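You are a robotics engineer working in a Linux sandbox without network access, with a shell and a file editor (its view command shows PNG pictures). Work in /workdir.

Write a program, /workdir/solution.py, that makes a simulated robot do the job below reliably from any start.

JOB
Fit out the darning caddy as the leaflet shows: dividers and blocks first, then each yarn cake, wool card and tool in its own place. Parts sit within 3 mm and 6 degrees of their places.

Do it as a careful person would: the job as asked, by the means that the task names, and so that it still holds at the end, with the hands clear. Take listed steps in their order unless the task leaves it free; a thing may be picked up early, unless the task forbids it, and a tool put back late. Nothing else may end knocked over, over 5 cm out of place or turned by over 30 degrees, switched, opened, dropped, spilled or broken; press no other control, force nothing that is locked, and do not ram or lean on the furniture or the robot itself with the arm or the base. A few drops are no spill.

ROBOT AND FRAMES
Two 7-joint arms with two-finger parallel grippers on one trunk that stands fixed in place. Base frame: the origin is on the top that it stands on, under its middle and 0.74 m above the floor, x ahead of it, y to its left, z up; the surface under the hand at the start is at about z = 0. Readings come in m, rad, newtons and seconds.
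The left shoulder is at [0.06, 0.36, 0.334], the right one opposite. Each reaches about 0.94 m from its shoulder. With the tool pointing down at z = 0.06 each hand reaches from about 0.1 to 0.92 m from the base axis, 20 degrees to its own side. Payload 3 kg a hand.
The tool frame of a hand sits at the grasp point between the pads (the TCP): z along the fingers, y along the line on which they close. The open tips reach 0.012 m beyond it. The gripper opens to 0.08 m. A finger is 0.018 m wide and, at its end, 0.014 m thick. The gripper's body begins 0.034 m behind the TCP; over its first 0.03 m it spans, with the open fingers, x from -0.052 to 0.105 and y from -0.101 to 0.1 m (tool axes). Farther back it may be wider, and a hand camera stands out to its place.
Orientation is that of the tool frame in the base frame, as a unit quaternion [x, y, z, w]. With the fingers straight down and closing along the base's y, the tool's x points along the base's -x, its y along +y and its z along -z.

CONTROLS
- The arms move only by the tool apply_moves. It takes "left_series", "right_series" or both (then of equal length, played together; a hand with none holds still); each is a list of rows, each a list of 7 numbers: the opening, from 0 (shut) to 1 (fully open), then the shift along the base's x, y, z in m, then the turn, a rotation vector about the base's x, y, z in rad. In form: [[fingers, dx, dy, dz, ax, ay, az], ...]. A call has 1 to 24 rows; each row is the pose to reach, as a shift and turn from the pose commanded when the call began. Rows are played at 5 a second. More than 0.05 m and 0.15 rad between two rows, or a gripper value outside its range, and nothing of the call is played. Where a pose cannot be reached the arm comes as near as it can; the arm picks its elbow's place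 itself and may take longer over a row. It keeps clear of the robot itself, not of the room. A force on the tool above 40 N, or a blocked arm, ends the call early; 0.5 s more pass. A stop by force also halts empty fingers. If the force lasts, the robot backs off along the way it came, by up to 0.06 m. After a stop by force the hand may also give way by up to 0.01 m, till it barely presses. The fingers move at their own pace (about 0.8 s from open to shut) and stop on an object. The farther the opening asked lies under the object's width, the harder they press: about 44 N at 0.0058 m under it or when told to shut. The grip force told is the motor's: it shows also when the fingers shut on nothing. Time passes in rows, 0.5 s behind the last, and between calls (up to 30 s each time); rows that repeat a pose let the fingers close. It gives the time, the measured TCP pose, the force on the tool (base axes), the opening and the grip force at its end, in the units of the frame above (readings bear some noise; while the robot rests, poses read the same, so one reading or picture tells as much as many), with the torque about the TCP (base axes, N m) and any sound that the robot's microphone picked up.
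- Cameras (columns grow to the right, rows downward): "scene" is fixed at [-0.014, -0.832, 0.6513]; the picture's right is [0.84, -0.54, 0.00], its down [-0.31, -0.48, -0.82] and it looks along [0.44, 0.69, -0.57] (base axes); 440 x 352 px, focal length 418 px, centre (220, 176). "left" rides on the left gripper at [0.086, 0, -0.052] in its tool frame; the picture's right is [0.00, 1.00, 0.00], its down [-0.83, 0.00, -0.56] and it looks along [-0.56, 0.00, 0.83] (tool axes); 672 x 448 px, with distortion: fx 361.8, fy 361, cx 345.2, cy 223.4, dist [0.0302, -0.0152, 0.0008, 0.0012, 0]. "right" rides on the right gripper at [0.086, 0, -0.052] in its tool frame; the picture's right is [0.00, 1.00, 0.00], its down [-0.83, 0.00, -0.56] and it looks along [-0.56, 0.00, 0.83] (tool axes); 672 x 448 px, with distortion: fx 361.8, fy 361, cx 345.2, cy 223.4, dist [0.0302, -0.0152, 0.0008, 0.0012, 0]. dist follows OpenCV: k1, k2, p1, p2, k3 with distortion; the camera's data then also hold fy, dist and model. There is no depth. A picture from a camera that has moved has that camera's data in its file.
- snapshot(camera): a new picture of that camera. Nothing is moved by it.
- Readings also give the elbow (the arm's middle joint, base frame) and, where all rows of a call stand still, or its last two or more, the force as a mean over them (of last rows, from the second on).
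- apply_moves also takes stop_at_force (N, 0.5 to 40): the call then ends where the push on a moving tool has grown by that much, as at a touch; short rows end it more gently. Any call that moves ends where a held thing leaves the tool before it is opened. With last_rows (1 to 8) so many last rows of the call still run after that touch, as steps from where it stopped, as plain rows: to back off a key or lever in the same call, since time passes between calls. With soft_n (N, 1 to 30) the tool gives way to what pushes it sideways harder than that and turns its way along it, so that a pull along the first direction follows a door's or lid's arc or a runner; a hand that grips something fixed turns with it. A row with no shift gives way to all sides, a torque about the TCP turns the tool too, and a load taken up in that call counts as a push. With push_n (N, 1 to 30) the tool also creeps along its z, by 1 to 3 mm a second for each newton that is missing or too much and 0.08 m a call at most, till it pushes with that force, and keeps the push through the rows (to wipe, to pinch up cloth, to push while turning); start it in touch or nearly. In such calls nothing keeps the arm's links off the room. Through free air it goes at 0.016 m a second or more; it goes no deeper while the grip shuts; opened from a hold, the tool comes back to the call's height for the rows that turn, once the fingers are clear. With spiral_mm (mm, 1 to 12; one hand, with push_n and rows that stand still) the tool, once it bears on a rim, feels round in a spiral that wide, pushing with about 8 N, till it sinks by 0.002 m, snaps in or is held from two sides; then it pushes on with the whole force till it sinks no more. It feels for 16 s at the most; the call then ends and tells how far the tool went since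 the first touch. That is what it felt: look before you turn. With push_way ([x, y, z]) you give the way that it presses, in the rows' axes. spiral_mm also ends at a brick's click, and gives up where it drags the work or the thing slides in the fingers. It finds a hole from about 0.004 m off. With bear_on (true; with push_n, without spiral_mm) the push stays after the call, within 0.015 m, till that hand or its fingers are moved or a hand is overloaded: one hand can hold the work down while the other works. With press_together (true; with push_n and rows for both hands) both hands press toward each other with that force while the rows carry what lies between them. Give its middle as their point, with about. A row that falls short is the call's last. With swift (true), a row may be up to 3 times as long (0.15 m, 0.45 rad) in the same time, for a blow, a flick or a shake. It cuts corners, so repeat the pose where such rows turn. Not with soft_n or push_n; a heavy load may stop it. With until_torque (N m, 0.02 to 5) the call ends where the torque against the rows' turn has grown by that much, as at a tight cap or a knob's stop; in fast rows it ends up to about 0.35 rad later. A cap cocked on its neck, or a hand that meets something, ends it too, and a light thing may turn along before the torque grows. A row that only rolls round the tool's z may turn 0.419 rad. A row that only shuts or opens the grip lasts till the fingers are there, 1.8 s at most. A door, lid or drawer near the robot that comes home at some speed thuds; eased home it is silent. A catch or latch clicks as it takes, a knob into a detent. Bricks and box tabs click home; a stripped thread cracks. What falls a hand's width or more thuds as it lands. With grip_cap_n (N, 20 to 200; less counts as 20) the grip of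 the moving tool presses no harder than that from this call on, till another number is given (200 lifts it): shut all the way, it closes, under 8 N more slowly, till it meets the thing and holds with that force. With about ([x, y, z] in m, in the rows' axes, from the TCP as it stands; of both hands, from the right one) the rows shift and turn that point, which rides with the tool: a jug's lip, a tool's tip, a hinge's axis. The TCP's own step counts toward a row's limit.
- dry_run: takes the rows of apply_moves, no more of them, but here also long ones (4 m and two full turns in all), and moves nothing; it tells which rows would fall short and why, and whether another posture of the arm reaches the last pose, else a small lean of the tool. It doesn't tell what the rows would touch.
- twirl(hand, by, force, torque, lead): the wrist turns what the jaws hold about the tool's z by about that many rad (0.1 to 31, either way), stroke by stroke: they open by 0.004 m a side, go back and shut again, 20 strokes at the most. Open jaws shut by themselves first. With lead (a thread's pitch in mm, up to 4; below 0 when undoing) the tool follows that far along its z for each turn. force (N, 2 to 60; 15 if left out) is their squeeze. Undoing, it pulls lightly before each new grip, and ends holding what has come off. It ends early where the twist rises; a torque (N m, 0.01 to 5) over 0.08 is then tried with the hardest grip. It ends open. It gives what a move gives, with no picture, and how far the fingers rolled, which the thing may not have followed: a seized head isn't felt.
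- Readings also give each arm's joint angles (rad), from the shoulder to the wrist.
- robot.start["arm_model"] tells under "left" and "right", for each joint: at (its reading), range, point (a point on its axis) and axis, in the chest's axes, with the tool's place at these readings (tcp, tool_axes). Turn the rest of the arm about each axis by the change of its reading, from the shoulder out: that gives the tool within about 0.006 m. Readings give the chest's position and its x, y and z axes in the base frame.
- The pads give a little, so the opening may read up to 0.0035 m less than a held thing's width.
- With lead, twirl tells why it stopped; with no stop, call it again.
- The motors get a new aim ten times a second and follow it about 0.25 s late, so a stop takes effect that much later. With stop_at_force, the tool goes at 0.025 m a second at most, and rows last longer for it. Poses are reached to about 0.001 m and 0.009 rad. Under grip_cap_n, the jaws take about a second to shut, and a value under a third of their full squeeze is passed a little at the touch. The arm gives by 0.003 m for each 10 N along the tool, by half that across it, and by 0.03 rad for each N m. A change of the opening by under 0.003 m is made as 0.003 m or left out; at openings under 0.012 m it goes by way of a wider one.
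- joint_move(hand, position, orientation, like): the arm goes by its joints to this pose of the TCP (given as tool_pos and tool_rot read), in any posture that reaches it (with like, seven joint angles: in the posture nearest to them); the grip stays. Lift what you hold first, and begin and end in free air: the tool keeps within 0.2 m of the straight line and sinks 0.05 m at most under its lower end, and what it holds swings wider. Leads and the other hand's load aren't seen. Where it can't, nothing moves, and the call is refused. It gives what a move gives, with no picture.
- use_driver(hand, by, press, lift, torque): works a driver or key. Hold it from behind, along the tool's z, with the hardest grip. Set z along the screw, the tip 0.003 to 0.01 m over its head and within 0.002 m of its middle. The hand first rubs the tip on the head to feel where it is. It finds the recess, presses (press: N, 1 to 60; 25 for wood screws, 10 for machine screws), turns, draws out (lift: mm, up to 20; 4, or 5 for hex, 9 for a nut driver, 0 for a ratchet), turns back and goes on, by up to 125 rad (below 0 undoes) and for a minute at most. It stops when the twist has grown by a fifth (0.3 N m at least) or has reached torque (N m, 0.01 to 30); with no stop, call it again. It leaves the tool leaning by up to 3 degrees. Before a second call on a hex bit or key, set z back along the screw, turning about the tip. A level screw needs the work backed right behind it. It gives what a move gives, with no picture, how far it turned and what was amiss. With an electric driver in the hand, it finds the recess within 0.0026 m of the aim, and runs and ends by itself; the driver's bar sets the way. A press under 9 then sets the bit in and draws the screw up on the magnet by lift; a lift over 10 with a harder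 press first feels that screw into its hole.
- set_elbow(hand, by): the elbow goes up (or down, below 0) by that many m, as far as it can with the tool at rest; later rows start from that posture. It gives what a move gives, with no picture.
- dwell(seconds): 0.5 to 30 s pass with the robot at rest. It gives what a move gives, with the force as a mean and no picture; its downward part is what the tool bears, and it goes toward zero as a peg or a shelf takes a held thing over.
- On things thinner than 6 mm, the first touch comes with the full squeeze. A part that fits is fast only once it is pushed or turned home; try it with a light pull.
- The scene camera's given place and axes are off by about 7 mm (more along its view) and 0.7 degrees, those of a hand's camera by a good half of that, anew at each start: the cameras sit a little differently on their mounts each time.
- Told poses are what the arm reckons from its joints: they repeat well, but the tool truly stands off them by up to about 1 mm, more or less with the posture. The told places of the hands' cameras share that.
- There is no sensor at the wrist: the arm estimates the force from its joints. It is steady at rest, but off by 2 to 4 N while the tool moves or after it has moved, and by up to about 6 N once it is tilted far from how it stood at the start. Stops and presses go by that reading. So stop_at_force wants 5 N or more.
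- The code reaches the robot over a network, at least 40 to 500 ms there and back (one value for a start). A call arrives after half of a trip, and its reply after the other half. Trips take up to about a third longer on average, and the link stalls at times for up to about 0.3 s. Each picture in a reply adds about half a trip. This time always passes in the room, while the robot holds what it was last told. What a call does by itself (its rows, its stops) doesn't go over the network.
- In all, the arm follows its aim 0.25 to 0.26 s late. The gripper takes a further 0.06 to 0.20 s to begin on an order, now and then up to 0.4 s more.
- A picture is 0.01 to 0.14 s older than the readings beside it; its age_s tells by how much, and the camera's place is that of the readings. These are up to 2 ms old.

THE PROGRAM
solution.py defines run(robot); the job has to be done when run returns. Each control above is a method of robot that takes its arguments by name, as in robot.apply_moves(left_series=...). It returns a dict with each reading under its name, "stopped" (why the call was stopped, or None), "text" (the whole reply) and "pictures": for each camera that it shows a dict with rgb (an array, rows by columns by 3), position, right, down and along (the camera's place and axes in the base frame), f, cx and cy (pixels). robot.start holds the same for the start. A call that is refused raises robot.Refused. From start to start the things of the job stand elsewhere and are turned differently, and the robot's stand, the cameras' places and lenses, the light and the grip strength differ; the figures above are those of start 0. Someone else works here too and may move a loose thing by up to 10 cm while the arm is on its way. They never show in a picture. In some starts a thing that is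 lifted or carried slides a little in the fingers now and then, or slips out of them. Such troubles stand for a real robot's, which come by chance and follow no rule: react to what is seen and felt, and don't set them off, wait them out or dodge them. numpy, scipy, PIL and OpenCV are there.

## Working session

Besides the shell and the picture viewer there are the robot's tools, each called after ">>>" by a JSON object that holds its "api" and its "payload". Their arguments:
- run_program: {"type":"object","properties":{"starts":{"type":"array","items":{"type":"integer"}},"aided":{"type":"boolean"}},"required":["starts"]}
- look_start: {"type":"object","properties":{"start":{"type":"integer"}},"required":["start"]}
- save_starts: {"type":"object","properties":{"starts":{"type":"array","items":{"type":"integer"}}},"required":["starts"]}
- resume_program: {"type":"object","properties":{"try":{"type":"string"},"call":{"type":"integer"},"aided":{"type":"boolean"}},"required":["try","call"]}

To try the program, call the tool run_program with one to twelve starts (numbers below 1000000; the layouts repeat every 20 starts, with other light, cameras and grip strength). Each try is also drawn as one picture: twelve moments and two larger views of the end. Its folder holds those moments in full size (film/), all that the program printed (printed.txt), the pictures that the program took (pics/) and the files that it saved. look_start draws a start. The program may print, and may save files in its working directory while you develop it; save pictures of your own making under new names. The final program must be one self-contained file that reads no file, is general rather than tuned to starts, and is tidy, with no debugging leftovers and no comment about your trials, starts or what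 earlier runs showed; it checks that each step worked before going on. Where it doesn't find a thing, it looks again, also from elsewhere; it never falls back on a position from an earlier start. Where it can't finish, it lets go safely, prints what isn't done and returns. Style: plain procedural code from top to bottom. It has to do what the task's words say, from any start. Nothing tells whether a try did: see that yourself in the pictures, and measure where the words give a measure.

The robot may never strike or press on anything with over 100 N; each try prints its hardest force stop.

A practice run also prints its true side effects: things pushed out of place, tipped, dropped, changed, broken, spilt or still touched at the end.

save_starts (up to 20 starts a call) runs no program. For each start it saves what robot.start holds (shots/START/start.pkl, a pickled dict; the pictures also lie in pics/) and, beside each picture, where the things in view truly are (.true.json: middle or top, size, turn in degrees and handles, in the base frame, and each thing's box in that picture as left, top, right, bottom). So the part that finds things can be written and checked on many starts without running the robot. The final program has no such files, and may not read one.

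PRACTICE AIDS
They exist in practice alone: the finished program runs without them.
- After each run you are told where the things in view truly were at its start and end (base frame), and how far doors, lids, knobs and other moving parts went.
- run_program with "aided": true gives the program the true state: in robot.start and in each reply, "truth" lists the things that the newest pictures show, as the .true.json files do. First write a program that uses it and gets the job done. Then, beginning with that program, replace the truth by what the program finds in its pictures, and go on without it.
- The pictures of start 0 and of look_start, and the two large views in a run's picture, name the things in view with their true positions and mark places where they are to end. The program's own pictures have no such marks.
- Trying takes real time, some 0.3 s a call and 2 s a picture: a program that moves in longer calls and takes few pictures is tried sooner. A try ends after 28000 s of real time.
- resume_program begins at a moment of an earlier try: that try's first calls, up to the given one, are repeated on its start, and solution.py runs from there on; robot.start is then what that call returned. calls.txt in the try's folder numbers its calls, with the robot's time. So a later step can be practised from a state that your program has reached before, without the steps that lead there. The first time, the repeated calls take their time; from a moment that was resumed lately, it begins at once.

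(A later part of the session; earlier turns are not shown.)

```bash
cd /workdir && cat src/p2_vision.py
```

```text
# ---------------------------------------------------------------- pictures

# For each colour: its hue and how far that may stray, the span of its saturation, and its least chroma.
HUES = {"wood": (31, 14, 0.18, 2, 0.05), "canvas": (43, 7, 0.15, 2, 0.05), "orange": (28, 7, 0.7, 2, 0.28),
        "yellow": (46, 6, 0.52, 2, 0.13), "gold": (39, 6, 0.66, 2, 0.2), "red": (1, 14, 0.54, 2, 0.09),
        "pink": (338, 33, 0.2, 0.64, 0.07), "purple": (283, 28, 0.35, 2, 0.07), "blue": (217, 15, 0.38, 2, 0.09),
        "teal": (179, 18, 0.42, 2, 0.05), "green": (108, 42, 0.33, 2, 0.07), "shaded pink": (345, 15, 0.3, 2, 0.04)}
RANDOM = np.random.default_rng(0)


def told_camera(picture):
    frame = pose(1000 * np.array(picture["position"]))
    axes = np.column_stack([picture["right"], picture["down"], picture["along"]])
    frame[:3, :3] = Rotation.from_matrix(axes).as_matrix()
    return frame


def make_view(side, picture):
    """A picture freed of its distortion, with its camera and the hands that may be in its way."""
    lens = np.array([[picture["f"], 0, picture["cx"]], [0, picture["fy"], picture["cy"]], [0, 0, 1]])
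    rgb = picture["rgb"].astype(np.float32)
    maps = cv2.initUndistortRectifyMap(lens, np.array(picture["dist"]), None, lens, rgb.shape[1::-1],
                                       cv2.CV_32FC1)
    rgb = cv2.remap(rgb, *maps, cv2.INTER_CUBIC, borderMode=cv2.BORDER_REPLICATE)
    told = told_camera(picture)
    own = hand_solids(told @ inverse(HANDS[side]["mount"]), HANDS[side]["opening"], 1.5, "fingers")
    others = [solid for other, hand in HANDS.items() if other != side
              for solid in hand_solids(hand["tool"], hand["opening"], 1.5)]
    return {"side": side, "rgb": cv2.GaussianBlur(np.clip(rgb, 0, 255), (0, 0), 0.7), "lens": lens,
            "told": told, "error": np.eye(4), "hands": own + others, "colours": {}}


def camera_of(view):
    return view["told"] @ HANDS[view["side"]]["fix"] @ view["error"]


def project(view, points):
    """Pixels and depths of points."""
    local = carry(inverse(camera_of(view)), points) @ view["lens"].T
    depth = np.maximum(local[..., 2], 1)
    return local[..., :2] / depth[..., None], depth


def framed(view, pixels, margin=5):
    return np.all((pixels > margin) & (pixels < np.array(view["rgb"].shape[1::-1]) - margin), axis=-1)


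def sample(image, pixels, method=cv2.INTER_LINEAR):
    return cv2.remap(image, pixels.astype(np.float32), None, method, borderMode=cv2.BORDER_REPLICATE)


def ramp(values, low, high):
    return np.clip((values - low) / (high - low), 0, 1)


def colour_map(view, colour):
    """How well each pixel agrees with a colour, from 0 to 1."""
    if colour not in view["colours"]:
        balanced = cv2.GaussianBlur(view["rgb"], (0, 0), 0.6) * HANDS[view["side"]]["gains"] / 255
        hue, saturation, value = cv2.split(cv2.cvtColor(balanced.astype(np.float32), cv2.COLOR_RGB2HSV))
        if colour == "dark":
            result = ramp(saturation * value, 0.12, 0.07) * ramp(value, 0.6, 0.45)
        elif colour == "white":
            result = (ramp(saturation + 0.35 * value, 0.64, 0.5)
                      * (0.6 * ramp(value, 0.12, 0.24) + 0.4 * ramp(value, 0.3, 0.55)))
        else:
            middle, stray, least, most, chroma = HUES[colour]
            result = (ramp(np.abs(wrapped(hue - middle)), 1.3 * stray, 0.7 * stray)
                      * ramp(saturation, least - 0.06, least + 0.06) * ramp(saturation, most + 0.06, most - 0.06)
                      * ramp(saturation * value, 0.7 * chroma, 1.2 * chroma))
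        if f"shaded {colour}" in HUES:
            result = np.maximum(result, colour_map(view, f"shaded {colour}"))
        view["colours"][colour] = np.rint(255 * result).astype(np.uint8)
    return view["colours"][colour] / np.float32(255)


# ---------------------------------------------------------------- what hides what

def solids_of(name, frame=None):
    frame = WORLD[name] if frame is None else frame
    return [(frame @ pose(middle), half, is_round) for middle, half, is_round in shape_of(name)["solids"]]


def hull_of(name):
    """The box round a thing, as a solid."""
    return WORLD[name] @ pose(shape_of(name)["middle"]), shape_of(name)["half"], False


def hand_solids(tool, opening, margin=0.0, part="all"):
    boxes = hand_boxes(opening)[-6 if part == "fingers" else 0:]
    return [(tool @ pose(corners.mean(axis=0)), np.ptp(corners, axis=0) / 2 + margin, False)
            for corners in boxes]


def crossings(eye, points, solid):
    """How far along the way from the eye to each point the solid begins and ends, from 0 to 1."""
    frame, half, is_round = solid
    start = (eye - frame[:3, 3]) @ frame[:3, :3]
    run = (points - eye) @ frame[:3, :3] + 1e-9
    first, second = (-half - start) / run, (half - start) / run
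    near, far = np.minimum(first, second).max(axis=1), np.maximum(first, second).min(axis=1)
    if is_round:
        square = np.sum(run[:, :2] ** 2, axis=1)
        closest = -(run[:, :2] @ start[:2]) / square
        chord = np.sqrt(np.maximum(closest ** 2 - (start[:2] @ start[:2] - half[0] ** 2) / square, 0))
        near, far = np.maximum(near, closest - chord), np.minimum(far, closest + chord)
    return np.maximum(near, 0), far


def in_sight(eye, points, name, hands):
    """Which points of a thing neither its own parts, nor other things, nor the hands hide."""
    clear = np.ones(len(points), bool)
    if len(points) == 0:
        return clear
    distance = length(points - eye)
    axis = unit(points.mean(axis=0) - eye)
    cone = np.arccos(np.clip(unit(points - eye) @ axis, -1, 1).min())
    solids = [(solid, other == name) for other in WORLD for solid in solids_of(other)]
    for solid, own in solids + [(solid, False) for solid in hands]:
        toward, size = solid[0][:3, 3] - eye, length(solid[1])
        if np.radians(angle_between(toward, axis)) - np.arcsin(min(1, size / length(toward))) < cone:
            near, far = crossings(eye, points, solid)
            blocked = (np.minimum(far, 1) - near) * distance > (0.2 if own else 1.0)
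            clear &= ~(blocked & ((far < 1 - 0.5 / distance) | (not own)))
    return clear


# ---------------------------------------------------------------- fitting shapes to edges

def seen_edges(view, name):
    """The edge samples of a thing that a view should show, or None."""
    frame, edges = WORLD[name], shape_of(name)["edges"]
    eye = camera_of(view)[:3, 3]
    sight = carry(inverse(frame), eye) - edges[:, :3]
    facing = np.einsum("nij,nj->ni", edges[:, 6:12].reshape(-1, 2, 3), unit(sight))
    widths = np.where(facing > 0, edges[:, 12:14] * facing * view["lens"][0, 0] / length(sight)[:, None], 99)
    widths = widths.min(axis=1)
    outline = (facing[:, 0] > 0) != (facing[:, 1] > 0)
    crease = (facing > 0).all(axis=1) & (edges[:, 14] == 0) & (widths > 2.5)
    points = carry(frame, edges[:, :3])
    pixels, depth = project(view, points)
    steep = np.abs(np.sum(unit(sight) * edges[:, 3:6], axis=1)) < 0.97
    keep = np.flatnonzero((outline | crease) & steep & framed(view, pixels) & (depth > 40))
    keep = keep[in_sight(eye, points[keep], name, view["hands"])]
    if len(keep) < 4:
        return None
    edges, points, pixels, depth = edges[keep], points[keep], pixels[keep], depth[keep]
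    along = unit(project(view, points + 0.1 * edges[:, 3:6] @ frame[:3, :3].T)[0] - pixels)
    across = along[:, ::-1] * (-1, 1)
    lens = view["lens"] @ camera_of(view)[:3, :3].T
    pull = (across @ lens[:2] - np.sum(across * pixels, axis=1)[:, None] * lens[2]) / depth[:, None]
    outward = (edges[:, 6:9] + edges[:, 9:12]) @ frame[:3, :3].T
    sign = np.where(np.sum(pull * outward, axis=1) < 0, -1, 1)[:, None]
    blurred = outline[keep] & (edges[:, 14] == 0) & (widths[keep] > 0.6) & (widths[keep] < 2.5)
    return {"points": points, "pixels": pixels, "along": along, "across": sign * across, "pull": sign * pull,
            "outline": outline[keep], "weight": np.where(blurred, 0.3, 1.0)}


def edge_profiles(view, name, seen, reach):
    """Offsets across the edges in pixels, the contrast there, and how well the colours fit an edge."""
    offsets = np.arange(-reach - 2, reach + 2.25, 0.5)
    line = seen["pixels"][:, None] + offsets[:, None] * seen["across"][:, None]
    rgb = np.mean([sample(view["rgb"], line + shift * seen["along"][:, None], cv2.INTER_CUBIC)
                   for shift in (-1.2, 0, 1.2)], axis=0)
    contrast = length(rgb[:, 5:-3] - rgb[:, 3:-5])
    agrees = sample(colour_map(view, COLOUR[name]), line)
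    inside, outside = agrees[:, :-8], agrees[:, 8:]
    if COLOUR[name] == "wood":
        fits = 0.3 + 0.7 * np.where(seen["outline"][:, None], inside, np.maximum(inside, outside))
    else:
        fits = np.where(seen["outline"][:, None], 0.15 + 0.85 * ramp(inside - outside, 0, 0.6),
                        0.5 * np.minimum(inside, outside))
    return offsets[4:-4], contrast, fits


def edge_evidence(contrast, fits):
    """High only on the crests of the contrast."""
    crest = contrast / (ndimage.maximum_filter1d(contrast, 7, axis=1) + 0.5)
    return fits * crest ** 2 * contrast ** 2 / (contrast ** 2 + 25)


def edge_offsets(view, name, seen, reach):
    """Where the picture shows each edge, and how far that can be trusted."""
    offsets, contrast, fits = edge_profiles(view, name, seen, reach)
    before, at, after = contrast[:, :-2], contrast[:, 1:-1], contrast[:, 2:]
    merit = ((at >= before) & (at > after)) * np.sqrt(at) * fits[:, 1:-1]
    best = np.arange(len(at)), np.argmax(merit * np.exp(-1.4 * (offsets[1:-1] / reach) ** 2), axis=1)
    shift = 0.25 * (before - after)[best] / np.minimum((before - 2 * at + after)[best], -1e-6)
    trust = (merit[best] > 0) * ramp(at[best], 2.5, 14) * fits[:, 1:-1][best] * seen["weight"]
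    return offsets[1:-1][best[1]] + np.clip(shift, -0.3, 0.3), trust


def leverage(seen, frame):
    """How many pixels each edge moves for each mm and degree that it moves in a frame."""
    moment = np.cross(seen["points"] - frame[:3, 3], seen["pull"]) * np.pi / 180
    return np.hstack([seen["pull"] @ frame[:3, :3], moment @ frame[:3, :3]])


def carrier_of(part):
    """The caddy, block or stand in which a part sits, if any."""
    if part in PLACED:
        return SEAT[part][0]
    if part in WORLD and not holder_of(part) and WORLD[part][2, 2] > 0.97:
        return next((home for home in homes_of(part) if distances(WORLD[part][None, :3, 3], solids_of(home)) < 0), None)
    return None


def with_riders(name):
    """A thing and all that sits in it."""
    carries = name not in SEAT or "block" in name
    return [name] + [rider for part in SEAT if carries and carrier_of(part) == name for rider in with_riders(part)]


def frame_of(name):
    """The frame in which a thing's play is given: the tool's if it is held, else level at its middle."""
    if holder_of(name):
        return HANDS[holder_of(name)]["tool"]
    return pose(middle_of(name)) @ spun(bearing(WORLD[name][:3, 0]))


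def nudge(name, frame, change):
    motion = frame @ pose(change[:3], change[3:]) @ inverse(frame)
    for rider in with_riders(name):
        WORLD[rider] = motion @ WORLD[rider]


def rough_fit(views, name, play):
    """Breed poses within the play from those that match best, and keep the very best."""
    frame, total, play = frame_of(name), np.zeros(6), np.array(play, float)
    for share in (1, 0.3):
        tables = []
        for view, rider in itertools.product(views, with_riders(name)):
            seen = seen_edges(view, rider)
            if seen:
                seen = {key: value[::1 + len(value) // 200] for key, value in seen.items()}
                levers = leverage(seen, frame)
                spread = np.sqrt(np.mean(np.sum((levers * play * share) ** 2, axis=1)))
                reach = int(np.clip(3.5 * spread, 4, 70))
                evidence = edge_evidence(*edge_profiles(view, rider, seen, reach)[1:]) * seen["weight"][:, None]
                evidence = ndimage.gaussian_filter1d(evidence, max(1, spread / 3), axis=1)
                evidence[:, [0, -1]] = 0
                tables.append((levers, reach, evidence))
        if not tables:
            return
        best = np.zeros((1, 6))
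        for _ in range(9):
            jumps = RANDOM.normal(size=(250, 6)) * (RANDOM.random((250, 6)) < 0.45)
            jumps *= play * share * RANDOM.choice((0.15, 0.4, 1, 1.5), (250, 1))
            trials = np.vstack([best, RANDOM.choice(best, 250) + jumps])
            merit = sum(evidence[np.arange(len(evidence)),
                                 np.clip(2 * (trials @ levers.T + reach) + 0.5, 0, 4 * reach).astype(int)].sum(axis=1)
                        for levers, reach, evidence in tables)
            merit = merit * np.exp(-0.02 * np.sum(((total + trials) / play) ** 2, axis=1))
            best = trials[np.argsort(-merit)[:15]]
        nudge(name, frame, best[0])
        total += best[0]


def fit(views, plays, exact=("left", "right"), reaches=(4, 3, 2, 2), calibrate=False):
    """Fit the poses of things, each within its play, and the small errors of the views together.

    The views of the sides named as exact stay as they are. Calibrating also fits the cameras' mounts.
    """
    views_play = (0.4, 0.4, 0.4, 0.07, 0.07, 0.07) if calibrate else (1, 1, 1, 0.15, 0.15, 0.15)
    sigmas = {**plays, **{index: views_play for index, view in enumerate(views) if view["side"] not in exact},
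              **{view["side"]: (4, 4, 4, 0.5, 0.5, 0.5) for view in views if calibrate}}
    columns = {key: slice(6 * index, 6 * index + 6) for index, key in enumerate(sigmas)}
    stiffness = 6 / np.concatenate(list(sigmas.values())) ** 2
    frames = {name: frame_of(name) for name in plays}
    names = dict.fromkeys(rider for name in plays for rider in with_riders(name))
    total = np.zeros(len(stiffness))
    for key in columns.keys() - plays.keys():
        error = HANDS[key]["fix"] if key in HANDS else views[key]["error"]
        total[columns[key]] = *error[:3, 3], *turn_of(error)
    riders = {name: with_riders(name) for name in plays}
    for reach in reaches:
        rows, offsets, trusts = [np.zeros((0, len(total)))], [[]], [[]]
        for (index, view), name in itertools.product(enumerate(views), names):
            seen = seen_edges(view, name)
            if seen:
                row = np.zeros((len(seen["points"]), len(total)))
                for key in columns.keys() & {index, view["side"]}:
                    row[:, columns[key]] = -leverage(seen, camera_of(view))
                for key in plays:
                    if name in riders[key]:
                        row[:, columns[key]] = leverage(seen, frames[key])
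                offset, trust = edge_offsets(view, name, seen, reach)
                rows, offsets, trusts = rows + [row], offsets + [offset], trusts + [trust]
        rows, offsets, trusts = np.vstack(rows), np.concatenate(offsets), np.concatenate(trusts)
        change = np.zeros(len(total))
        for tolerance in np.geomspace(reach / 2, max(0.45, reach / 7), 6):
            weighted = rows.T * (trusts / (1 + ((offsets - rows @ change) / tolerance) ** 2))
            change = np.linalg.solve(weighted @ rows + np.diag(stiffness), weighted @ offsets - stiffness * total)
        total += change
        for key, span in columns.items():
            step = pose(*change[span].reshape(2, 3))
            if key in plays:
                nudge(key, frames[key], change[span])
            elif key in HANDS:
                HANDS[key]["fix"] = HANDS[key]["fix"] @ step
            else:
                views[key]["error"] = views[key]["error"] @ step


def blame_view(view, name, known):
    """Put down to the view how a thing seems to have moved, and go back to what was known of the world."""
    camera = camera_of(view)
    view["error"] = view["error"] @ inverse(camera) @ known[name] @ inverse(WORLD[name]) @ camera
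    WORLD.update(known)


def seen_skin(view, name):
    """The pixels at which a view should show the surface of a thing."""
    skin = shape_of(name)["skin"]
    skin = skin[::1 + len(skin) // 500]
    eye, points = camera_of(view)[:3, 3], carry(WORLD[name], skin[:, :3])
    pixels, depth = project(view, points)
    facing = np.sum(unit(eye - points) * (skin[:, 3:] @ WORLD[name][:3, :3].T), axis=1) > 0.3
    keep = np.flatnonzero(facing & framed(view, pixels) & (depth > 40))
    return pixels[keep[in_sight(eye, points[keep], name, view["hands"])]]


def balance_colours(views, side):
    """Take out a camera's colour cast, going by the paper of the leaflet."""
    views = [view for view in views if view["side"] == side]
    colours = np.vstack([np.zeros((0, 3))] + [sample(view["rgb"], pixels[None])[0] for view in views
                                              for pixels in [seen_skin(view, "leaflet")] if len(pixels)])
    colours = colours[(colours.max(axis=1) < 250) & (colours.min(axis=1) > 0.65 * colours.max(axis=1) + 10)]
    if len(colours) > 15:
        HANDS[side]["gains"] = 1 / np.median(colours / colours.mean(axis=1, keepdims=True), axis=0)
    for view in views:
        view["colours"].clear()


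def support(views, name):
    """How well the views bear out a thing in its pose, from 0 to 1."""
    edges, skin = [np.zeros(8)], [np.zeros(2)]
    for view in views:
        seen, pixels = seen_edges(view, name), seen_skin(view, name)
        if seen and len(pixels):
            evidence = edge_evidence(*edge_profiles(view, name, seen, 3)[1:])[:, 4:9].max(axis=1)
            edges.append(evidence if COLOUR[name] == "wood" else evidence[seen["outline"]])
            skin.append(sample(colour_map(view, COLOUR[name]), pixels[None])[0])
    return np.concatenate(edges).mean() * min(1, 1.3 * np.concatenate(skin).mean())


# ---------------------------------------------------------------- searching

CELL = 3.0      # mm for each pixel of the maps that are searched
SURE = 0.25     # the support from which a thing counts as seen


def edge_field(view):
    """Edge strength with twice the edge's direction in the base frame as its phase, and where it counts."""
    if "field" not in view:
        slope = cv2.Sobel(view["rgb"], -1, 1, 0, scale=0.125) + 1j * cv2.Sobel(view["rgb"], -1, 0, 1, scale=0.125)
        field = np.sum(slope ** 2, axis=2)
        camera = camera_of(view)
        field = np.conj(field) * np.exp(2j * np.radians(bearing(camera[:3, 0]))) / (np.abs(field) + 60)
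        free = np.ones(field.shape, np.float32)
        for frame, half, _ in view["hands"]:
            pixels, depth = project(view, carry(frame, half * lattice(*[(-1, 1)] * 3)))
            if depth.min() > 10:
                cv2.fillConvexPoly(free, cv2.convexHull(pixels.astype(np.int32)), 0)
        field = cv2.GaussianBlur(np.dstack([field.real, field.imag]).astype(np.float32), (0, 0), 2)
        view["field"] = np.dstack([field * free[..., None], free])
    return view["field"]


def level_map(views, colour, corner, size, height):
    """Edges and colour that the views show, on average, in a level plane."""
    total = np.zeros((*size, 4), np.float32)
    plane = np.array([[0, CELL, corner[0]], [CELL, 0, corner[1]], [0, 0, height], [0, 0, 1]])
    for view in views:
        field = edge_field(view)
        image = np.dstack([field, colour_map(view, colour) * field[..., 2]])
        total += cv2.warpPerspective(image, view["lens"] @ inverse(camera_of(view))[:3] @ plane,
                                     tuple(size[::-1]), flags=cv2.INTER_LINEAR | cv2.WARP_INVERSE_MAP)
    total /= np.maximum(total[..., 2:3], 1)
    return [np.ascontiguousarray(total[..., index]) for index in (0, 1, 3)]


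def likely_poses(views, name, rests, middle, span, count):
    """The poses near a point in which a thing, resting in one of the given ways, matches best."""
    shape = shape_of(name)
    rim = int(length(shape["half"]) / CELL) + 4
    inner = (2 * np.asarray(span) / CELL).astype(int) + 1
    corner, levels = np.asarray(middle)[:2] - span, {}

    def window(point):
        level = round(point[2] / 4)
        if level not in levels:
            levels[level] = level_map(views, COLOUR[name], corner - rim * CELL, inner + 2 * rim, 4 * level)
        x, y = np.rint(point[:2] / CELL).astype(int) + rim
        return [image[x:x + inner[0], y:y + inner[1]] for image in levels[level]]

    best, chosen = np.full(inner, -1.0), np.zeros(inner, int)
    for index, rest in enumerate(rests):
        edges, skin = shape["edges"], shape["skin"]
        rises = edges[:, 6:12].reshape(-1, 2, 3) @ rest[2, :3]
        edges = edges[(rises.max(axis=1) > 0.05) & ((rises.min(axis=1) < 0.05) | (edges[:, 14] == 0))
                      & (carry(rest, edges[:, :3])[:, 2] < 130)]
        skin = skin[(skin[:, 3:] @ rest[2, :3] > -0.1) & (carry(rest, skin[:, :3])[:, 2] < 130)]
        edges, skin = (rows[RANDOM.permutation(len(rows))[:most]] for rows, most in ((edges, 140), (skin, 50)))
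        lines, fill = np.zeros(inner, np.float32), np.zeros(inner, np.float32)
        for point, along in zip(carry(rest, edges[:, :3]), edges[:, 3:6] @ rest[:3, :3].T):
            real, imaginary, _ = window(point)
            lines -= np.float32(along[0] ** 2 - along[1] ** 2) * real + np.float32(2 * along[0] * along[1]) * imaginary
        for point in carry(rest, skin[:, :3]):
            fill += window(point)[2]
        merit = (lines / max(len(edges), 1) + 0.03) * fill / len(skin)
        if COLOUR[name] != "wood":
            radius = length(carry(rest, shape["cloud"])[:, :2]).max() + 2 * CELL
            ring = [window(carry(rest, shape["middle"]) + radius * heading(angle))[2] for angle in range(0, 360, 30)]
            merit += 0.3 * (fill / len(skin) - np.mean(ring, axis=0))
        chosen[merit > best] = index
        best = np.maximum(best, merit)
    peaks = np.argwhere((best == ndimage.maximum_filter(best, 7)) & (best > max(0.02, 0.3 * best.max())))
    peaks = peaks[np.argsort(-best[tuple(peaks.T)])]
    poses = (pose((*(corner + CELL * peak), 0)) @ rests[chosen[tuple(peak)]] for peak in peaks)
    return list(itertools.islice((frame for frame in poses if plausible(name, frame)), count))


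def plausible(name, frame):
    """The core of a thing lies in no other thing, but for its foot in a slot or hole. A tool cannot stand free."""
    shape, props = shape_of(name), []
    if homes_of(name) and frame[2, 2] > 0.9:
        props = [prop for prop in (*homes_of(name), SEAT[name][0]) if prop in WORLD and prop != "caddy"]
        solids = [solid for prop in props for solid in solids_of(prop)]
        if KIND[name] in ROUND and distances(frame[None, :3, 3], solids)[0] > 3:
            return False
        asides = [carry(inverse(WORLD[home]), frame[:3, 3]) for home in homes_of(name) if home != "rack"]
        if any(5 < abs(x) < 30 and abs(y) < 96 and z < 20 for x, y, z in asides):
            return False
    core = np.maximum(shape["half"] - 6, 0)
    points = carry(frame, np.clip(shape["cloud"][::5], shape["middle"] - core, shape["middle"] + core))
    rooms = [solids_of(other) if name in SEAT else [hull_of(other)]
             for other in WORLD if other not in (name, "board", *props)]
    return name == "board" or not any(np.mean(distances(points, solids) < 0) > 0.2 for solids in rooms)


def distances(points, solids):
    """From each point to the nearest of the solids; below 0 inside."""
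    result = np.full(points.shape[:-1], 1e3)
    for frame, half, is_round in solids:
        local = np.abs((points - frame[:3, 3]) @ frame[:3, :3])
        if is_round:
            local[..., 0], local[..., 1] = length(local[..., :2]), 0
        beyond = local - half
        result = np.minimum(result, length(np.maximum(beyond, 0)) + np.minimum(beyond.max(axis=-1), 0))
    return result


def resting(name, tilts, floors, yaws=None):
    """The poses over the origin in which a thing lies on a floor, tipped by one of the tilts."""
    shape, rests = shape_of(name), []
    for tilt, floor in itertools.product(tilts, floors):
        tipped = pose(turn=tilt) @ pose(-shape["middle"])
        tipped = raised(tipped, floor - carry(tipped, shape["cloud"])[:, 2].min())
        step = np.clip(300 / length(carry(tipped, shape["cloud"])[:, :2]).max(), 3, 15)
        if KIND[name] in ROUND and not any(tilt):
            turns = [0]
        else:
            turns = np.arange(0, 360, step) if any(tilt) else np.arange(-90, 90, step)
        rests += [spun(yaw) @ tipped for yaw in (turns if yaws is None else yaws)]
    return rests


def edge_keys(view, names):
    """The edge samples that a view should show of things, each as its pixel and its direction."""
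    keys = [np.zeros((0, 4))]
    for seen in filter(None, (seen_edges(view, name) for name in names)):
        x, y = seen["along"].T
        keys.append(np.column_stack([seen["pixels"], 6 * (x * x - y * y), 12 * x * y]))
    return np.vstack(keys)


def novelty(views, name, claims):
    """1 for a thing with edges of its own, 0 for one that borrows those which other things have claimed."""
    own = [claim.query(edge_keys(view, [name]))[0] > 3.5 for view, claim in zip(views, claims)]
    return ramp(np.mean(np.concatenate([[True], *own])), 0.4, 0.75)


def refine(views, name, play):
    rough_fit(views, name, play)
    fit(views, {name: play})
    return support(views, name)


def polish(views, name, play):
    """Refine a pose again and again while its support grows; gives that support."""
    score, gain = support(views, name) * plausible(name, WORLD[name]), 1
    while gain > 0.015:
        known = dict(WORLD)
        gain = refine(views, name, play) * plausible(name, WORLD[name]) - score
        if gain < 0:
            WORLD.update(known)
        score += max(gain, 0)
    return score


def best_of(views, name, frames, play, claims=()):
    """Refine each of the poses, polish the few best, and keep the very best; gives its support."""
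    for method, count in ((refine, 3), (polish, 1)):
        results = []
        for frame in frames:
            WORLD[name] = frame
            score = method(views, name, play) * plausible(name, WORLD[name]) * novelty(views, name, claims)
            results.append((score, WORLD[name]))
        results.sort(key=lambda result: -result[0])
        frames = [frame for score, frame in results[:count] if score >= 0.7 * results[0][0]]
    score, WORLD[name] = results[0]
    return score


def locate(views, name, families, middle, span, play, least):
    """Search round a point for a thing that rests in one of the families of poses.

    Gives its support; if that is under the least asked for, it gives 0 and the world model stays as it was.
    """
    before = {rider: WORLD.pop(rider) for rider in with_riders(name) if rider in WORLD}
    placed, PLACED[:] = PLACED[:], [part for part in PLACED if part not in before]
    count = 3 if name in SEAT else 8
    frames = [frame for rests in families for frame in likely_poses(views, name, rests, middle, span, count)]
    frames += [before[name]] if name in before and name in SEAT else []
    rivals = [other for other in WORLD if other not in homes_of(name)
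              and (COLOUR[other] == COLOUR[name] or other in ("board", "basket", "leaflet"))]
    claims = [spatial.KDTree(edge_keys(view, rivals)) for view in views]
    score = best_of(views, name, frames, play, claims) if frames else 0
    if score and KIND[name] in ("drilled block", "cake"):
        turns = [turned(WORLD[name], yaw * UP, middle_of(name)) for yaw in (0, 90, 180, 270)]
        score = best_of(views, name, turns, np.multiply(play, 0.6), claims)
    found, PLACED[:] = WORLD.pop(name, None), placed
    WORLD.update(before)
    if score < least:
        return 0
    if name == "caddy" and name in before and found[:3, 0] @ before[name][:3, 0] < 0:
        found = found @ spun(180)
    WORLD.update({rider: found @ inverse(before[name]) @ frame for rider, frame in before.items()})
    WORLD[name] = found
    return score
```

```bash
cd /workdir && cat src/p3_motion.py; grep -h "caddy check" runs/029_*/trace.txt | awk '{print $NF}' | sort | uniq -c
```

```text
# ---------------------------------------------------------------- driving the arms

SHOULDERS = {"left": np.array([60.0, 360, 334]), "right": np.array([60.0, -360, 334])}
OUTWARD = {"left": 1, "right": -1}
OTHER = {"left": "right", "right": "left"}
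FULL_OPENING = 80.0
WRIST_ROOM = 65.0
PARKED_JOINTS = [-0.4, -0.5, -0.35, 2.5, -0.2, 1.1, -0.3]
DOWN = pose(turn=(0, 180, 0))


def tool_pose(point, yaw, pitch=0):
    """Fingers down; at yaw 0 the camera is on the robot's side, and a pitch makes it look more steeply."""
    return pose(point) @ spun(yaw) @ pose(turn=(0, pitch, 0)) @ DOWN


def note(reply):
    """Take over the readings of a reply; what a hand holds moves with it."""
    for side, hand in HANDS.items():
        hand["tool"] = pose(1000 * np.array(reply[f"{side}_tool_pos"]))
        hand["tool"][:3, :3] = Rotation.from_quat(reply[f"{side}_tool_rot"]).as_matrix()
        hand["opening"] = 1000 * reply[f"{side}_opening"]
        hand["force"] = np.array(reply[f"{side}_force"])
        hand["joints"] = reply[f"{side}_joint angles"]
        hand["elbow"] = 1000 * np.array(reply[f"{side}_elbow"])
        if hand["holds"]:
            WORLD[hand["holds"]] = hand["tool"] @ hand["grasp"]
    return reply


def check_loads():
    for hand in HANDS.values():
        if hand["holds"] and hand["opening"] < 0.4 * hand["width"]:
            name, hand["holds"] = hand["holds"], None
            raise RuntimeError(f"the {name} slipped out of the fingers")


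def rows_for(side, poses):
    aim, fingers = HANDS[side]["aim"], HANDS[side]["fingers"] / FULL_OPENING
    return [[float(value) for value in (fingers, *(frame[:3, 3] - aim[:3, 3]) / 1000,
                                        *np.radians(turn_of(frame @ inverse(aim))))] for frame in poses]


def play(robot, side, poses, **options):
    """Lead a hand through poses; tells whether it got through, without a touch and within its reach."""
    hand, through = HANDS[side], True
    for first in range(0, len(poses), 22):
        batch = poses[first:first + 22]
        reply = note(robot.apply_moves(**{f"{side}_series": rows_for(side, batch)}, **options))
        through = not reply["stopped"] and "out of reach" not in reply["text"]
        hand["aim"] = batch[-1] if through else hand["tool"]
        check_loads()
        if reply["stopped"] and "stop_at_force" not in options:
            rest(robot)
            raise RuntimeError(f"the {side} hand was stopped: {reply['stopped']}")
        if not through:
            break
    return through


def straight(start, goal, step):
    """The poses on the straight way to a goal, so many mm apart."""
    shift, turn = goal[:3, 3] - start[:3, 3], turn_of(goal @ inverse(start))
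    count = int(max(length(shift) / step, length(turn) / min(7, step))) + 1
    return [pose(share * shift) @ turned(start, share * turn, start[:3, 3])
            for share in np.arange(1, count + 1) / count]


def glide(robot, side, goal, step, **options):
    return play(robot, side, straight(HANDS[side]["aim"], goal, step), **options)


def rest(robot, seconds=1.0):
    note(robot.dwell(seconds=seconds))
    check_loads()


def set_fingers(robot, side, opening, **options):
    HANDS[side]["fingers"] = float(np.clip(opening, 0, FULL_OPENING))
    play(robot, side, [HANDS[side]["aim"]] * 2, **options)


def shift_hand(robot, side, motion):
    """Make a small, exact move. The joints stick, so the hand hops up and comes down to its new aim."""
    aim = motion @ HANDS[side]["aim"]
    play(robot, side, [pose(share * np.array([1.5, 1.5, 5])) @ turned(aim, share * UP, aim[:3, 3])
                       for share in (1, 1, 0.6, 0.3, 0.1, 0)])
    rest(robot, 0.6)


def take_view(robot, side):
    """A new view. A camera that has stayed where it was keeps the error that has been found for it."""
    view, last = make_view(side, robot.snapshot(camera=side)["pictures"][side]), HANDS[side].get("view")
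    if last and np.allclose(view["told"], last["told"], rtol=0, atol=(0.003, 0.003, 0.003, 0.5)):
        view["error"] = last["error"]
    HANDS[side]["view"] = view
    return view


# ---------------------------------------------------------------- keeping clear

def polar(side, tool):
    """A tool pose as the shoulder has it: reach, direction, height, twist of the wrist, and two leans."""
    offset, upright = tool[:3, 3] - SHOULDERS[side], tool @ inverse(DOWN)
    quaternion = Rotation.from_matrix(upright[:3, :3]).as_quat()
    yaw = 2 * np.degrees(np.arctan2(quaternion[2], quaternion[3]))
    twist = wrapped(yaw - bearing(offset) + 45 * OUTWARD[side])
    return np.array([length(offset[:2]), bearing(offset), tool[2, 3], twist, *turn_of(spun(-yaw) @ upright)[:2]])


def from_polar(side, values):
    reach, direction, height, twist, *lean = values
    point = SHOULDERS[side] * (1, 1, 0) + reach * heading(direction) + height * UP
    return pose(point) @ spun(twist + direction - 45 * OUTWARD[side]) @ pose(turn=(*lean, 0)) @ DOWN


def wrist_of(side, tool):
    """The wrist lies behind the hand and off its axis, on the side that faces the shoulder's foot."""
    flange = tool[:3, 3] - 207 * tool[:3, 2]
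    back = (SHOULDERS[side] - flange) * (1, 1, 0)
    return flange + 88 * unit(back - (back @ tool[:3, 2]) * tool[:3, 2])


def strain(side, tool):
    """0 for a pose that comes easily to an arm, 1 for one at the end of its range."""
    arm = wrist_of(side, tool) - SHOULDERS[side]
    bend = angle_between(tool[:3, 2], unit(arm) - 0.6 * UP)
    return max(0, (290 - length(arm[:2])) / 90, (length(arm) - 640) / 65,
               (abs(polar(side, tool)[3]) - 110) / 45, (bend - 95) / 30)


def reachable(robot, side, poses):
    """Ask the robot whether the arm can follow these poses."""
    picks = np.unique(np.linspace(0, len(poses) - 1, 24).round().astype(int))
    reply = robot.dry_run(**{f"{side}_series": rows_for(side, [poses[index] for index in picks])})
    return f"{side} hand would fall short" not in reply


def world_cloud(without=()):
    """Points on all things, and on the sides of the prop under the leaflet."""
    clouds = [carry(frame, shape_of(name)["cloud"]) for name, frame in WORLD.items() if name not in ("board", *without)]
    if "leaflet" in WORLD:
        rims = carry(WORLD["leaflet"], lattice(range(0, 323, 8), (-210, 210), [0]))
        clouds += [rims * (1, 1, share) for share in np.linspace(0, 1, 25)]
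    return np.vstack([np.zeros((0, 3))] + clouds)


def wall():
    """How far ahead the arms may go: the leaflet's top edge stands at the wall."""
    return carry(WORLD["leaflet"], (323, 0, 0))[0] if "leaflet" in WORLD else 715.0


def floor_under(points):
    if "board" not in WORLD:
        return np.full(points.shape[:-1], BOARD_TOP)
    local = carry(inverse(WORLD["board"]), points)[..., :2]
    return BOARD_TOP * np.all(np.abs(local) < SHAPES["board"]["half"][:2] + 3, axis=-1)


def hand_corners(tool, opening):
    return carry(tool, np.array(hand_boxes(opening))[:, lattice(*[(0, 1)] * 3).astype(int), (0, 1, 2)])


def hand_gap(tool, opening, cloud, most=20):
    """The least distance from a hand to the table, the wall and a cloud of points, up to a limit."""
    corners = hand_corners(tool, opening)
    gap = min(most, np.min(corners[..., 2] - floor_under(corners)), wall() - corners[..., 0].max())
    spans = np.stack([corners.min(axis=1) - most, corners.max(axis=1) + most], axis=1)
    cloud = cloud[within(cloud, [(spans.min(axis=(0, 1)), spans.max(axis=(0, 1)))])]
    for (low, high), span in zip(hand_boxes(opening), spans):
        near = carry(inverse(tool), cloud[within(cloud, [span])])
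        beyond = np.maximum(low - near, near - high)
        gap = np.min(length(np.maximum(beyond, 0)) + np.minimum(beyond.max(axis=1), 0), initial=gap)
    return gap


def wrist_balls(side, tool):
    """Centres of balls that cover the wrist joint and the forearm's end."""
    wrist = wrist_of(side, tool)
    return wrist + np.outer((-75, 0, 75), unit(np.cross(tool[:3, 2], wrist - tool[:3, 3])))


def wrist_is_clear(side, tool, cloud):
    balls = wrist_balls(side, tool)
    near = cloud[within(cloud, [(balls.min(axis=0) - WRIST_ROOM, balls.max(axis=0) + WRIST_ROOM)])]
    gaps = [*length(near[:, None] - balls).ravel(), *(balls[:, 2] - BOARD_TOP), *(wall() - balls[:, 0])]
    return min(gaps) > WRIST_ROOM


def is_free(side, tool, cloud):
    return hand_gap(tool, FULL_OPENING, cloud) > 15 and wrist_is_clear(side, tool, cloud)


def part_gap(name, frame):
    """The least distance from a part in this pose to anything else."""
    points = shape_of(name)["cloud"]
    points = carry(frame, points[::1 + len(points) // 500])
    solids = [solid for other in WORLD if other != name for solid in solids_of(other)
              if length(solid[0][:2, 3] - frame[:2, 3]) < length(solid[1]) + 130]
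    return min(distances(points, solids).min(), points[:, 2].min())


def arm_balls(side, tool, elbow=None):
    """Centres of balls, 45 mm in radius, that cover a hand and its forearm."""
    wrist = wrist_of(side, tool)
    elbow = (wrist + SHOULDERS[side]) / 2 + 220 * UP if elbow is None else elbow
    hand = [(0, y, z) for y in (-70, -25, 25, 70) for z in (-75, -15 - abs(y) / 2)]
    hand += [(70, 0, -60), *[(x, y, z) for x in (-20, 20) for y in (-20, 20) for z in (-130, -185, -240)]]
    forearm = np.linspace(wrist, elbow, 8)[:, None] + 22 * lattice((-1, 1), (-1, 1), (0,))
    return np.vstack([carry(tool, hand), forearm.reshape(-1, 3)])


def arms_gap(side, tool):
    other = HANDS[OTHER[side]]
    return length(arm_balls(side, tool)[:, None] - arm_balls(OTHER[side], other["tool"], other["elbow"])).min() - 90


def route(side, goal):
    """The lowest way that keeps hand and load clear of things: up, round the shoulder, and down."""
    hand = HANDS[side]
    start, cloud = hand["aim"], world_cloud([hand["holds"]])
    first, last = polar(side, start), polar(side, goal)
    change = np.abs(last - first)
    count = int(max(length(np.array([change[0], change[2], np.radians(change[1]) * max(first[0], last[0])])) / 35,
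                    (change[1] + change[3] + length(change[4:])) / 7)) + 1
    opening = max(hand["opening"], hand["fingers"])

    def clear(tool):
        back = pose((-20, 0, 0)) if foremost(tool) > wall() - 20 else np.eye(4)
        return (hand_gap(back @ tool, opening, cloud) > 14 and wrist_is_clear(side, back @ tool, cloud)
                and not (hand["holds"] and part_gap(hand["holds"], tool @ hand["grasp"]) < 18))

    def foremost(tool):
        return max(hand_corners(tool, opening)[..., 0].max(), wrist_balls(side, tool)[:, 0].max() + WRIST_ROOM)

    values = np.linspace(first, last, count + 1)
    for row in values[1:-1]:
        while foremost(from_polar(side, row)) > wall() - 15:
            row[0] -= 5
    hanging = carry(hand["grasp"], shape_of(hand["holds"])["cloud"])[:, 2].max() if hand["holds"] else 12
    height = max(min(first[2], last[2]), 320 * ("leaflet" not in WORLD), (100 + hanging) * (count > 2))
    for index in range(count + 1):
        while height < 440 and not clear(raised(from_polar(side, values[index]), max(0, height - values[index, 2]))):
            height += 8
    values[:, 2] = np.maximum(values[:, 2], height)
    across = [from_polar(side, row) for row in values]
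    return [*straight(start, across[0], 25), *[step for pair in zip(across, across[1:]) for step in straight(*pair, 45)],
            *straight(across[-1], goal, 25)]


def parking(side):
    return tool_pose((340, 640 * OUTWARD[side], 350), 20 * OUTWARD[side])


def is_wound(side):
    """Whether the first and third joints have turned far against each other, which cuts down the arm's reach."""
    return not -2 < HANDS[side]["joints"][0] - HANDS[side]["joints"][2] < 2.6


def park(robot, side):
    """Take a hand out of the way, and unwind its arm there."""
    goal = parking(side)
    if not play(robot, side, route(side, goal)):
        raise RuntimeError(f"the {side} hand cannot get out of the way")
    if abs(HANDS[side]["joints"][0] - PARKED_JOINTS[0]) > 0.4:
        note(robot.joint_move(hand=side, position=(goal[:3, 3] / 1000).tolist(), like=PARKED_JOINTS,
                              orientation=Rotation.from_matrix(goal[:3, :3]).as_quat().tolist()))
        check_loads()


def is_crowded(side, way):
    return min(arms_gap(side, tool) for tool in way) < min(25, arms_gap(side, way[0]) - 3)


def park_both(robot):
    for side in sorted(HANDS, key=lambda side: is_crowded(side, route(side, parking(side)))):
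        park(robot, side)


def make_way(robot, side, way):
    """Park the other hand if it stands too near to the way that a hand is to take."""
    other = OTHER[side]
    if is_crowded(side, way):
        if is_crowded(other, route(other, parking(other))):
            park_both(robot)
        else:
            park(robot, other)


def travel(robot, side, goal):
    """Bring a hand to a pose in free air."""
    make_way(robot, side, route(side, goal))
    if not play(robot, side, route(side, goal)):
        park_both(robot)
        if not play(robot, side, route(side, goal)):
            raise RuntimeError(f"the {side} hand cannot get to where it is needed")


def viewpoints(side, point, distance, pitches):
    """Tool poses from which a hand's camera has a point in the free part of its picture."""
    for yaw, pitch in itertools.product(range(0, 360, 15), pitches):
        tool = tool_pose((0, 0, 0), yaw, pitch)
        camera = tool @ HANDS[side]["mount"]
        yield pose(point - carry(camera, (0, -0.08 * distance, distance))) @ tool


def look_from(robot, side, tool):
    travel(robot, side, tool)
    rest(robot)
    return take_view(robot, side)
      1 0.18
      1 0.22
      1 0.24
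      1 0.25
      1 0.26
      2 0.27
      2 0.28
      1 0.30
      1 0.31
      3 0.32
      2 0.43
      2 0.44
      1 0.45
      1 0.53
      1 0.54
      1 0.56
      1 0.57
      1 0.58
      2 0.60
      2 0.61
      3 0.70
      1 0.71
      1 0.72
      1 0.74
      1 0.76
      1 0.77
      2 0.78
      3 0.79
      5 0.80
      1 0.81
      3 0.82
      6 0.83
      2 0.84
      2 0.85
      5 0.86
      6 0.87
      9 0.88
      5 0.89
      5 0.90
      1 0.91
      1 0.93
      1 0.94
```

```bash
cd /workdir && for d in runs/029_*; do echo $d; grep -E "caddy check|mislead caddy|PART" $d/trace.txt | awk '/PART/{p=$0} /caddy check/{ if ($NF<0.78) print p, "->", $0} /mislead/{print}' | cut -c1-140 | head -20; done; ls runs | tail -30
```

```text
runs/029_start104
[135 252s] NOTE mislead caddy [-11.0, -9.0, 0.0, 0.0, 0.0, -8.0]
[135 252s] PART right short divider -> [149 280s]   caddy check 0.25
[135 252s] PART right short divider -> [170 327s]   caddy check 0.26
[135 252s] PART right short divider -> [191 373s]   caddy check 0.27
[135 252s] PART right short divider -> [258 519s]   caddy check 0.27
[135 252s] PART right short divider -> [282 576s]   caddy check 0.30
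[135 252s] PART right short divider -> [303 621s]   caddy check 0.28
runs/029_start109
[358 722s] PART teal cake -> [420 892s]   caddy check 0.74
[596 1273s] PART green card -> [610 1306s]   caddy check 0.71
[835 1729s] PART needle case -> [850 1779s]   caddy check 0.60
runs/029_start110
[574 1165s] NOTE mislead caddy [4.0, 28.0, 0.0, 0.0, 0.0, -4.0]
[574 1165s] PART yellow cake -> [638 1348s]   caddy check 0.28
[574 1165s] PART yellow cake -> [660 1399s]   caddy check 0.32
[574 1165s] PART yellow cake -> [723 1555s]   caddy check 0.32
[574 1165s] PART yellow cake -> [744 1603s]   caddy check 0.32
[574 1165s] PART yellow cake -> [765 1651s]   caddy check 0.31
runs/029_start113
[177 321s] NOTE mislead caddy [-16.0, -17.0, 0.0, 0.0, 0.0, -5.0]
[177 321s] PART slotted block -> [192 351s]   caddy check 0.22
[177 321s] PART slotted block -> [211 396s]   caddy check 0.44
[177 321s] PART slotted block -> [229 436s]   caddy check 0.45
[177 321s] PART slotted block -> [293 573s]   caddy check 0.44
[177 321s] PART slotted block -> [311 612s]   caddy check 0.43
[177 321s] PART slotted block -> [329 652s]   caddy check 0.43
runs/029_start115
[303 672s] NOTE mislead caddy [-50.0, -11.0, 0.0, 0.0, 0.0, -2.0]
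[303 672s] PART teal cake -> [363 859s]   caddy check 0.18
[523 1237s] PART green card -> [581 1380s]   caddy check 0.72
[608 1427s] PART pink card -> [620 1454s]   caddy check 0.77
[643 1492s] PART blue card -> [658 1533s]   caddy check 0.61
[820 1880s] NOTE mislead caddy [8.0, -11.0, 0.0, 0.0, 0.0, -3.0]
[858 1972s] PART needle case -> [876 2039s]   caddy check 0.56
runs/029_start117
[199 366s] NOTE mislead caddy [15.0, -3.0, 0.0, 0.0, 0.0, -7.0]
[199 366s] PART right short divider -> [213 395s]   caddy check 0.57
[199 366s] PART right short divider -> [345 576s]   caddy check 0.61
[199 366s] PART right short divider -> [450 718s]   caddy check 0.60
[199 366s] PART right short divider -> [646 1038s]   caddy check 0.54
[199 366s] PART right short divider -> [748 1178s]   caddy check 0.58
runs/029_start119
[493 977s] NOTE mislead caddy [16.0, -0.0, 0.0, 0.0, 0.0, 6.0]
[493 977s] PART red cake -> [507 1028s]   caddy check 0.24
[493 977s] PART red cake -> [528 1076s]   caddy check 0.53
runs/029_start128
[544 1008s] PART mushroom -> [594 1142s]   caddy check 0.70
[618 1174s] PART green card -> [632 1200s]   caddy check 0.70
[699 1280s] PART blue card -> [711 1301s]   caddy check 0.70
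[735 1329s] PART latch hook -> [750 1365s]   caddy check 0.76
025_start11
025_start13
025_start2
025_start4
025_start9
026_start1
027_start100
027_start103
027_start105
027_start106
027_start108
027_start111
027_start112
027_start118
028_start101
028_start102
028_start104
028_start106
028_start107
028_start114
028_start123
028_start128
029_start104
029_start109
029_start110
029_start113
029_start115
029_start117
029_start119
029_start128
```

```bash
cd /workdir && cat lib.py ed.py && cat src/p1_shapes.py | sed -n 1,140p
```

```text
import glob,pickle,time,sys
_src=''.join(open(f).read() for f in sorted(glob.glob('/workdir/src/p[0-9]_*.py')))
open('/workdir/_all.py','w').write(_src)
exec(compile(_src,'/workdir/_all.py','exec'))
from mont import mont
np.set_printoptions(precision=2,suppress=True,linewidth=200)
def tool_from(r,s):
    T=pose(1000*np.array(r[s+'_tool_pos']));T[:3,:3]=Rotation.from_quat(r[s+'_tool_rot']).as_matrix();return T
def init_hands(start):
    WORLD.clear();PLACED.clear()
    for s in('left','right'):
        T=tool_from(start,s)
        HANDS[s]=dict(tool=pose((0,0,2000)),opening=80,holds=None,fix=np.eye(4),gains=np.ones(3),mount=inverse(T)@told_camera(start['pictures'][s]))
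def draw(view,names,zoom=None,size=(672,448),pad=15):
    pts=[(n,seen_edges(view,n)) for n in names if n in WORLD];pts=[s['pixels'] for n,s in pts if s]
    im=np.clip(view['rgb'],0,255).astype(np.uint8)
    lo=np.zeros(2,int);hi=np.array(im.shape[1::-1])
    if zoom:
        z=[seen_edges(view,n) for n in zoom if n in WORLD];z=[s['pixels'] for s in z if s]
        if z:
            z=np.vstack(z);c=(z.min(0)+z.max(0))/2;h=np.ptp(z,axis=0)/2+pad;h=np.array(size)*max(h/size);h=h/max(1,max(2*h/hi))
            c=np.clip(c,h,hi-h);lo=np.maximum(c-h,0).astype(int);hi=(c+h).astype(int)
    c=im[lo[1]:hi[1],lo[0]:hi[0]];k=np.array(size)/c.shape[1::-1]
    im=cv2.resize(c,size,interpolation=cv2.INTER_CUBIC)
    for p in pts:
        for a in (p-lo+0.5)*k-0.5:
            cv2.circle(im,(int(round(a[0])),int(round(a[1]))),1 if k[0]>2.5 else 0,(0,255,0),-1)
    return im[::-1,::-1].copy()
def show(T): return f"[{T[0,3]:.1f} {T[1,3]:.1f} {T[2,3]:.1f} yaw {bearing(T[:3,0]):.2f} tilt {angle_between(T[:3,2],UP):.1f}]"
def load(f):
    L=pickle.load(open(f,'rb'));init_hands(L[-1][2]);W,H,E=pickle.load(open('/workdir/keep.pkl','rb'))[f]
    WORLD.update(W);HANDS.update(H)
    V=[(n,make_view(h,s['pictures'][h])) for n,h,s in L if h]
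    for (n,v),e in zip(V,E): v['error']=e
    return L,V
def plane_pic(view,origin,u,w,size,res):
    """picture in the plane origin+u*col*res+w*row*res"""
    P=np.vstack([np.column_stack([np.array(u)*res,np.array(w)*res,origin]),[0,0,1]])
    H=view['lens']@inverse(camera_of(view))[:3]@P
    return np.clip(cv2.warpPerspective(view['rgb'],H,size,flags=cv2.INTER_CUBIC|cv2.WARP_INVERSE_MAP),0,255).astype(np.uint8)
def stream(run):
    f=open(f'/workdir/runs/{run}/views.pkl','rb');V={};M=[]
    while True:
        try: o=pickle.load(f)
        except Exception: break
        if 'jpg' in o: V[o['id']]=o
        else: M.append(o)
    return V,M
def setstate(s):
    WORLD.clear();WORLD.update(s['WORLD']);HANDS.clear();HANDS.update({k:dict(v) for k,v in s['HANDS'].items()});PLACED[:]=s['PLACED']
def unpack(o,err=None):
    return {**o,'rgb':cv2.imdecode(o['jpg'],1).astype(np.float32),'colours':{},'error':np.eye(4) if err is None else err}
def at_mark(V,M,vid):
    m=next(m for m in M if m['ids'] and vid in m['ids']);setstate(m)
    return m,[unpack(V[i],m['errors'].get(i)) for i in m['ids']]
p1,p2,p3,p4,p5=['/workdir/src/'+n for n in('p1_shapes.py','p2_vision.py','p3_motion.py','p4_survey.py','p5_job.py')]
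dev='/workdir/src/dev.py'
def sub(f,a,b):
    s=open(f).read(); assert s.count(a)==1,(f,a,s.count(a)); open(f,'w').write(s.replace(a,b))
def refn(f,name,new):
    """replace a top-level function"""
    import re
    s=open(f).read(); i=s.index(f'def {name}('); m=re.search(r'\n\n\n(?=\S)',s[i:]); j=i+m.start()+1 if m else len(s)
    open(f,'w').write(s[:i]+new.strip('\n')+'\n'+s[j:])
"""Fit out the darning caddy as its leaflet shows.

The parts are found by fitting their shapes to the pictures of the two hand cameras. One hand
carries a part while the other watches it from the side, and each part is checked in its place
before the next is fetched. Lengths are in mm, angles in degrees, poses are 4 x 4 matrices.
"""
import itertools

import cv2
import numpy as np
from scipy import ndimage, spatial
from scipy.spatial.transform import Rotation


# ---------------------------------------------------------------- poses

def pose(shift=(0, 0, 0), turn=(0, 0, 0)):
    """The pose with this shift and this rotation vector."""
    result = np.eye(4)
    result[:3, :3] = cv2.Rodrigues(np.radians(np.array(turn, float)))[0]
    result[:3, 3] = shift
    return result


def spun(angle):
    return pose(turn=(0, 0, angle))


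def raised(frame, height):
    return pose((0, 0, height)) @ frame


def turned(frame, turn, pivot):
    """The pose after a turn about a point, both given in the base frame."""
    return pose(pivot, turn) @ pose(-np.asarray(pivot)) @ frame


def inverse(frame):
    return np.linalg.inv(frame)


def carry(frame, points):
    return np.asarray(points, float) @ frame[:3, :3].T + frame[:3, 3]


def turn_of(frame):
    return Rotation.from_matrix(frame[:3, :3]).as_rotvec(degrees=True)


def length(vector):
    return np.linalg.norm(vector, axis=-1)


def unit(vector):
    return vector / np.maximum(length(vector), 1e-9)[..., None]


def angle_between(first, second):
    return np.degrees(np.arccos(np.clip(unit(first) @ unit(second), -1, 1)))


def bearing(vector):
    return np.degrees(np.arctan2(vector[1], vector[0]))


def heading(angle):
    return np.array([np.cos(np.radians(angle)), np.sin(np.radians(angle)), 0.0])


def wrapped(angle):
    return (angle + 180) % 360 - 180


def spaced(low, high, step):
    """Evenly spread values that keep half a step away from both ends."""
    count = max(1, int(round((high - low) / step)))
    return low + (np.arange(count) + 0.5) * (high - low) / count


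def lattice(*axes):
    return np.stack(np.meshgrid(*axes, indexing="ij"), -1).reshape(-1, len(axes)).astype(float)


# ---------------------------------------------------------------- shapes
# A shape holds samples of its edges and of its skin, and the solids that hide what is behind
# them. An edge sample is a row of: point, direction, the normals of its two faces, the widths
# of these faces, and whether it shows only as an outline.

UP = np.array([0.0, 0.0, 1.0])


def box(x, y, z):
    """The low and high corner of a box; a single number stands for the span from -it to it."""
    return np.array([(-span, span) if np.isscalar(span) else span for span in (x, y, z)], float).T


def within(points, boxes):
    result = np.zeros(len(points), bool)
    for low, high in boxes:
        inside = np.flatnonzero((points[:, 2] > low[2]) & (points[:, 2] < high[2]))
        for axis in (1, 0):
            inside = inside[(points[inside, axis] > low[axis]) & (points[inside, axis] < high[axis])]
        result[inside] = True
    return result


def edge_rows(points, along, normal1, normal2, width1, width2, outline_only):
    rows = np.empty((len(points), 15))
    rows[:, 0:3], rows[:, 3:6], rows[:, 6:9], rows[:, 9:12] = points, along, normal1, normal2
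    rows[:, 12], rows[:, 13], rows[:, 14] = width1, width2, outline_only
    return rows


def box_skin(boxes, step):
    """Points and normals on the faces of boxes."""
    rows = []
    for corners, axis, side in itertools.product(boxes, range(3), (0, 1)):
        points = lattice(*[[corners[side, i]] if i == axis else spaced(*corners[:, i], step)
                           for i in range(3)])
        normals = np.tile(np.eye(3)[axis] * (2 * side - 1), (len(points), 1))
        rows.append(np.hstack([points, normals]))
    return np.vstack(rows)


def sawn_shape(boxes, cuts=(), holes=(), step=3.0):
    """A shape made of boxes, less the cuts, with round holes (x, y, z, radius) in its top."""
    def solid(points):
        return within(points, boxes) & ~within(points, cuts)

    edges = []
    for corners, axis in itertools.product([*boxes, *cuts], range(3)):
        points = lattice(*[spaced(*corners[:, i], step) + 0.01 if i == axis else corners[:, i]
                           for i in range(3)])
        along, first, second = np.roll(np.eye(3), -axis, axis=0)
        quarters = [(a * first, b * second) for a in (-1, 1) for b in (-1, 1)]
        filled = [solid(points + 0.1 * (a + b)) for a, b in quarters]
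        for (a, b), full in zip(quarters, filled):
            found = points[full & (np.sum(filled, axis=0) == 1)]
            widths = [np.cumprod([solid(found + 0.1 * inward + (reach - 0.5) * across)
                                  & ~solid(found - 0.1 * inward + (reach - 0.5) * across)
```

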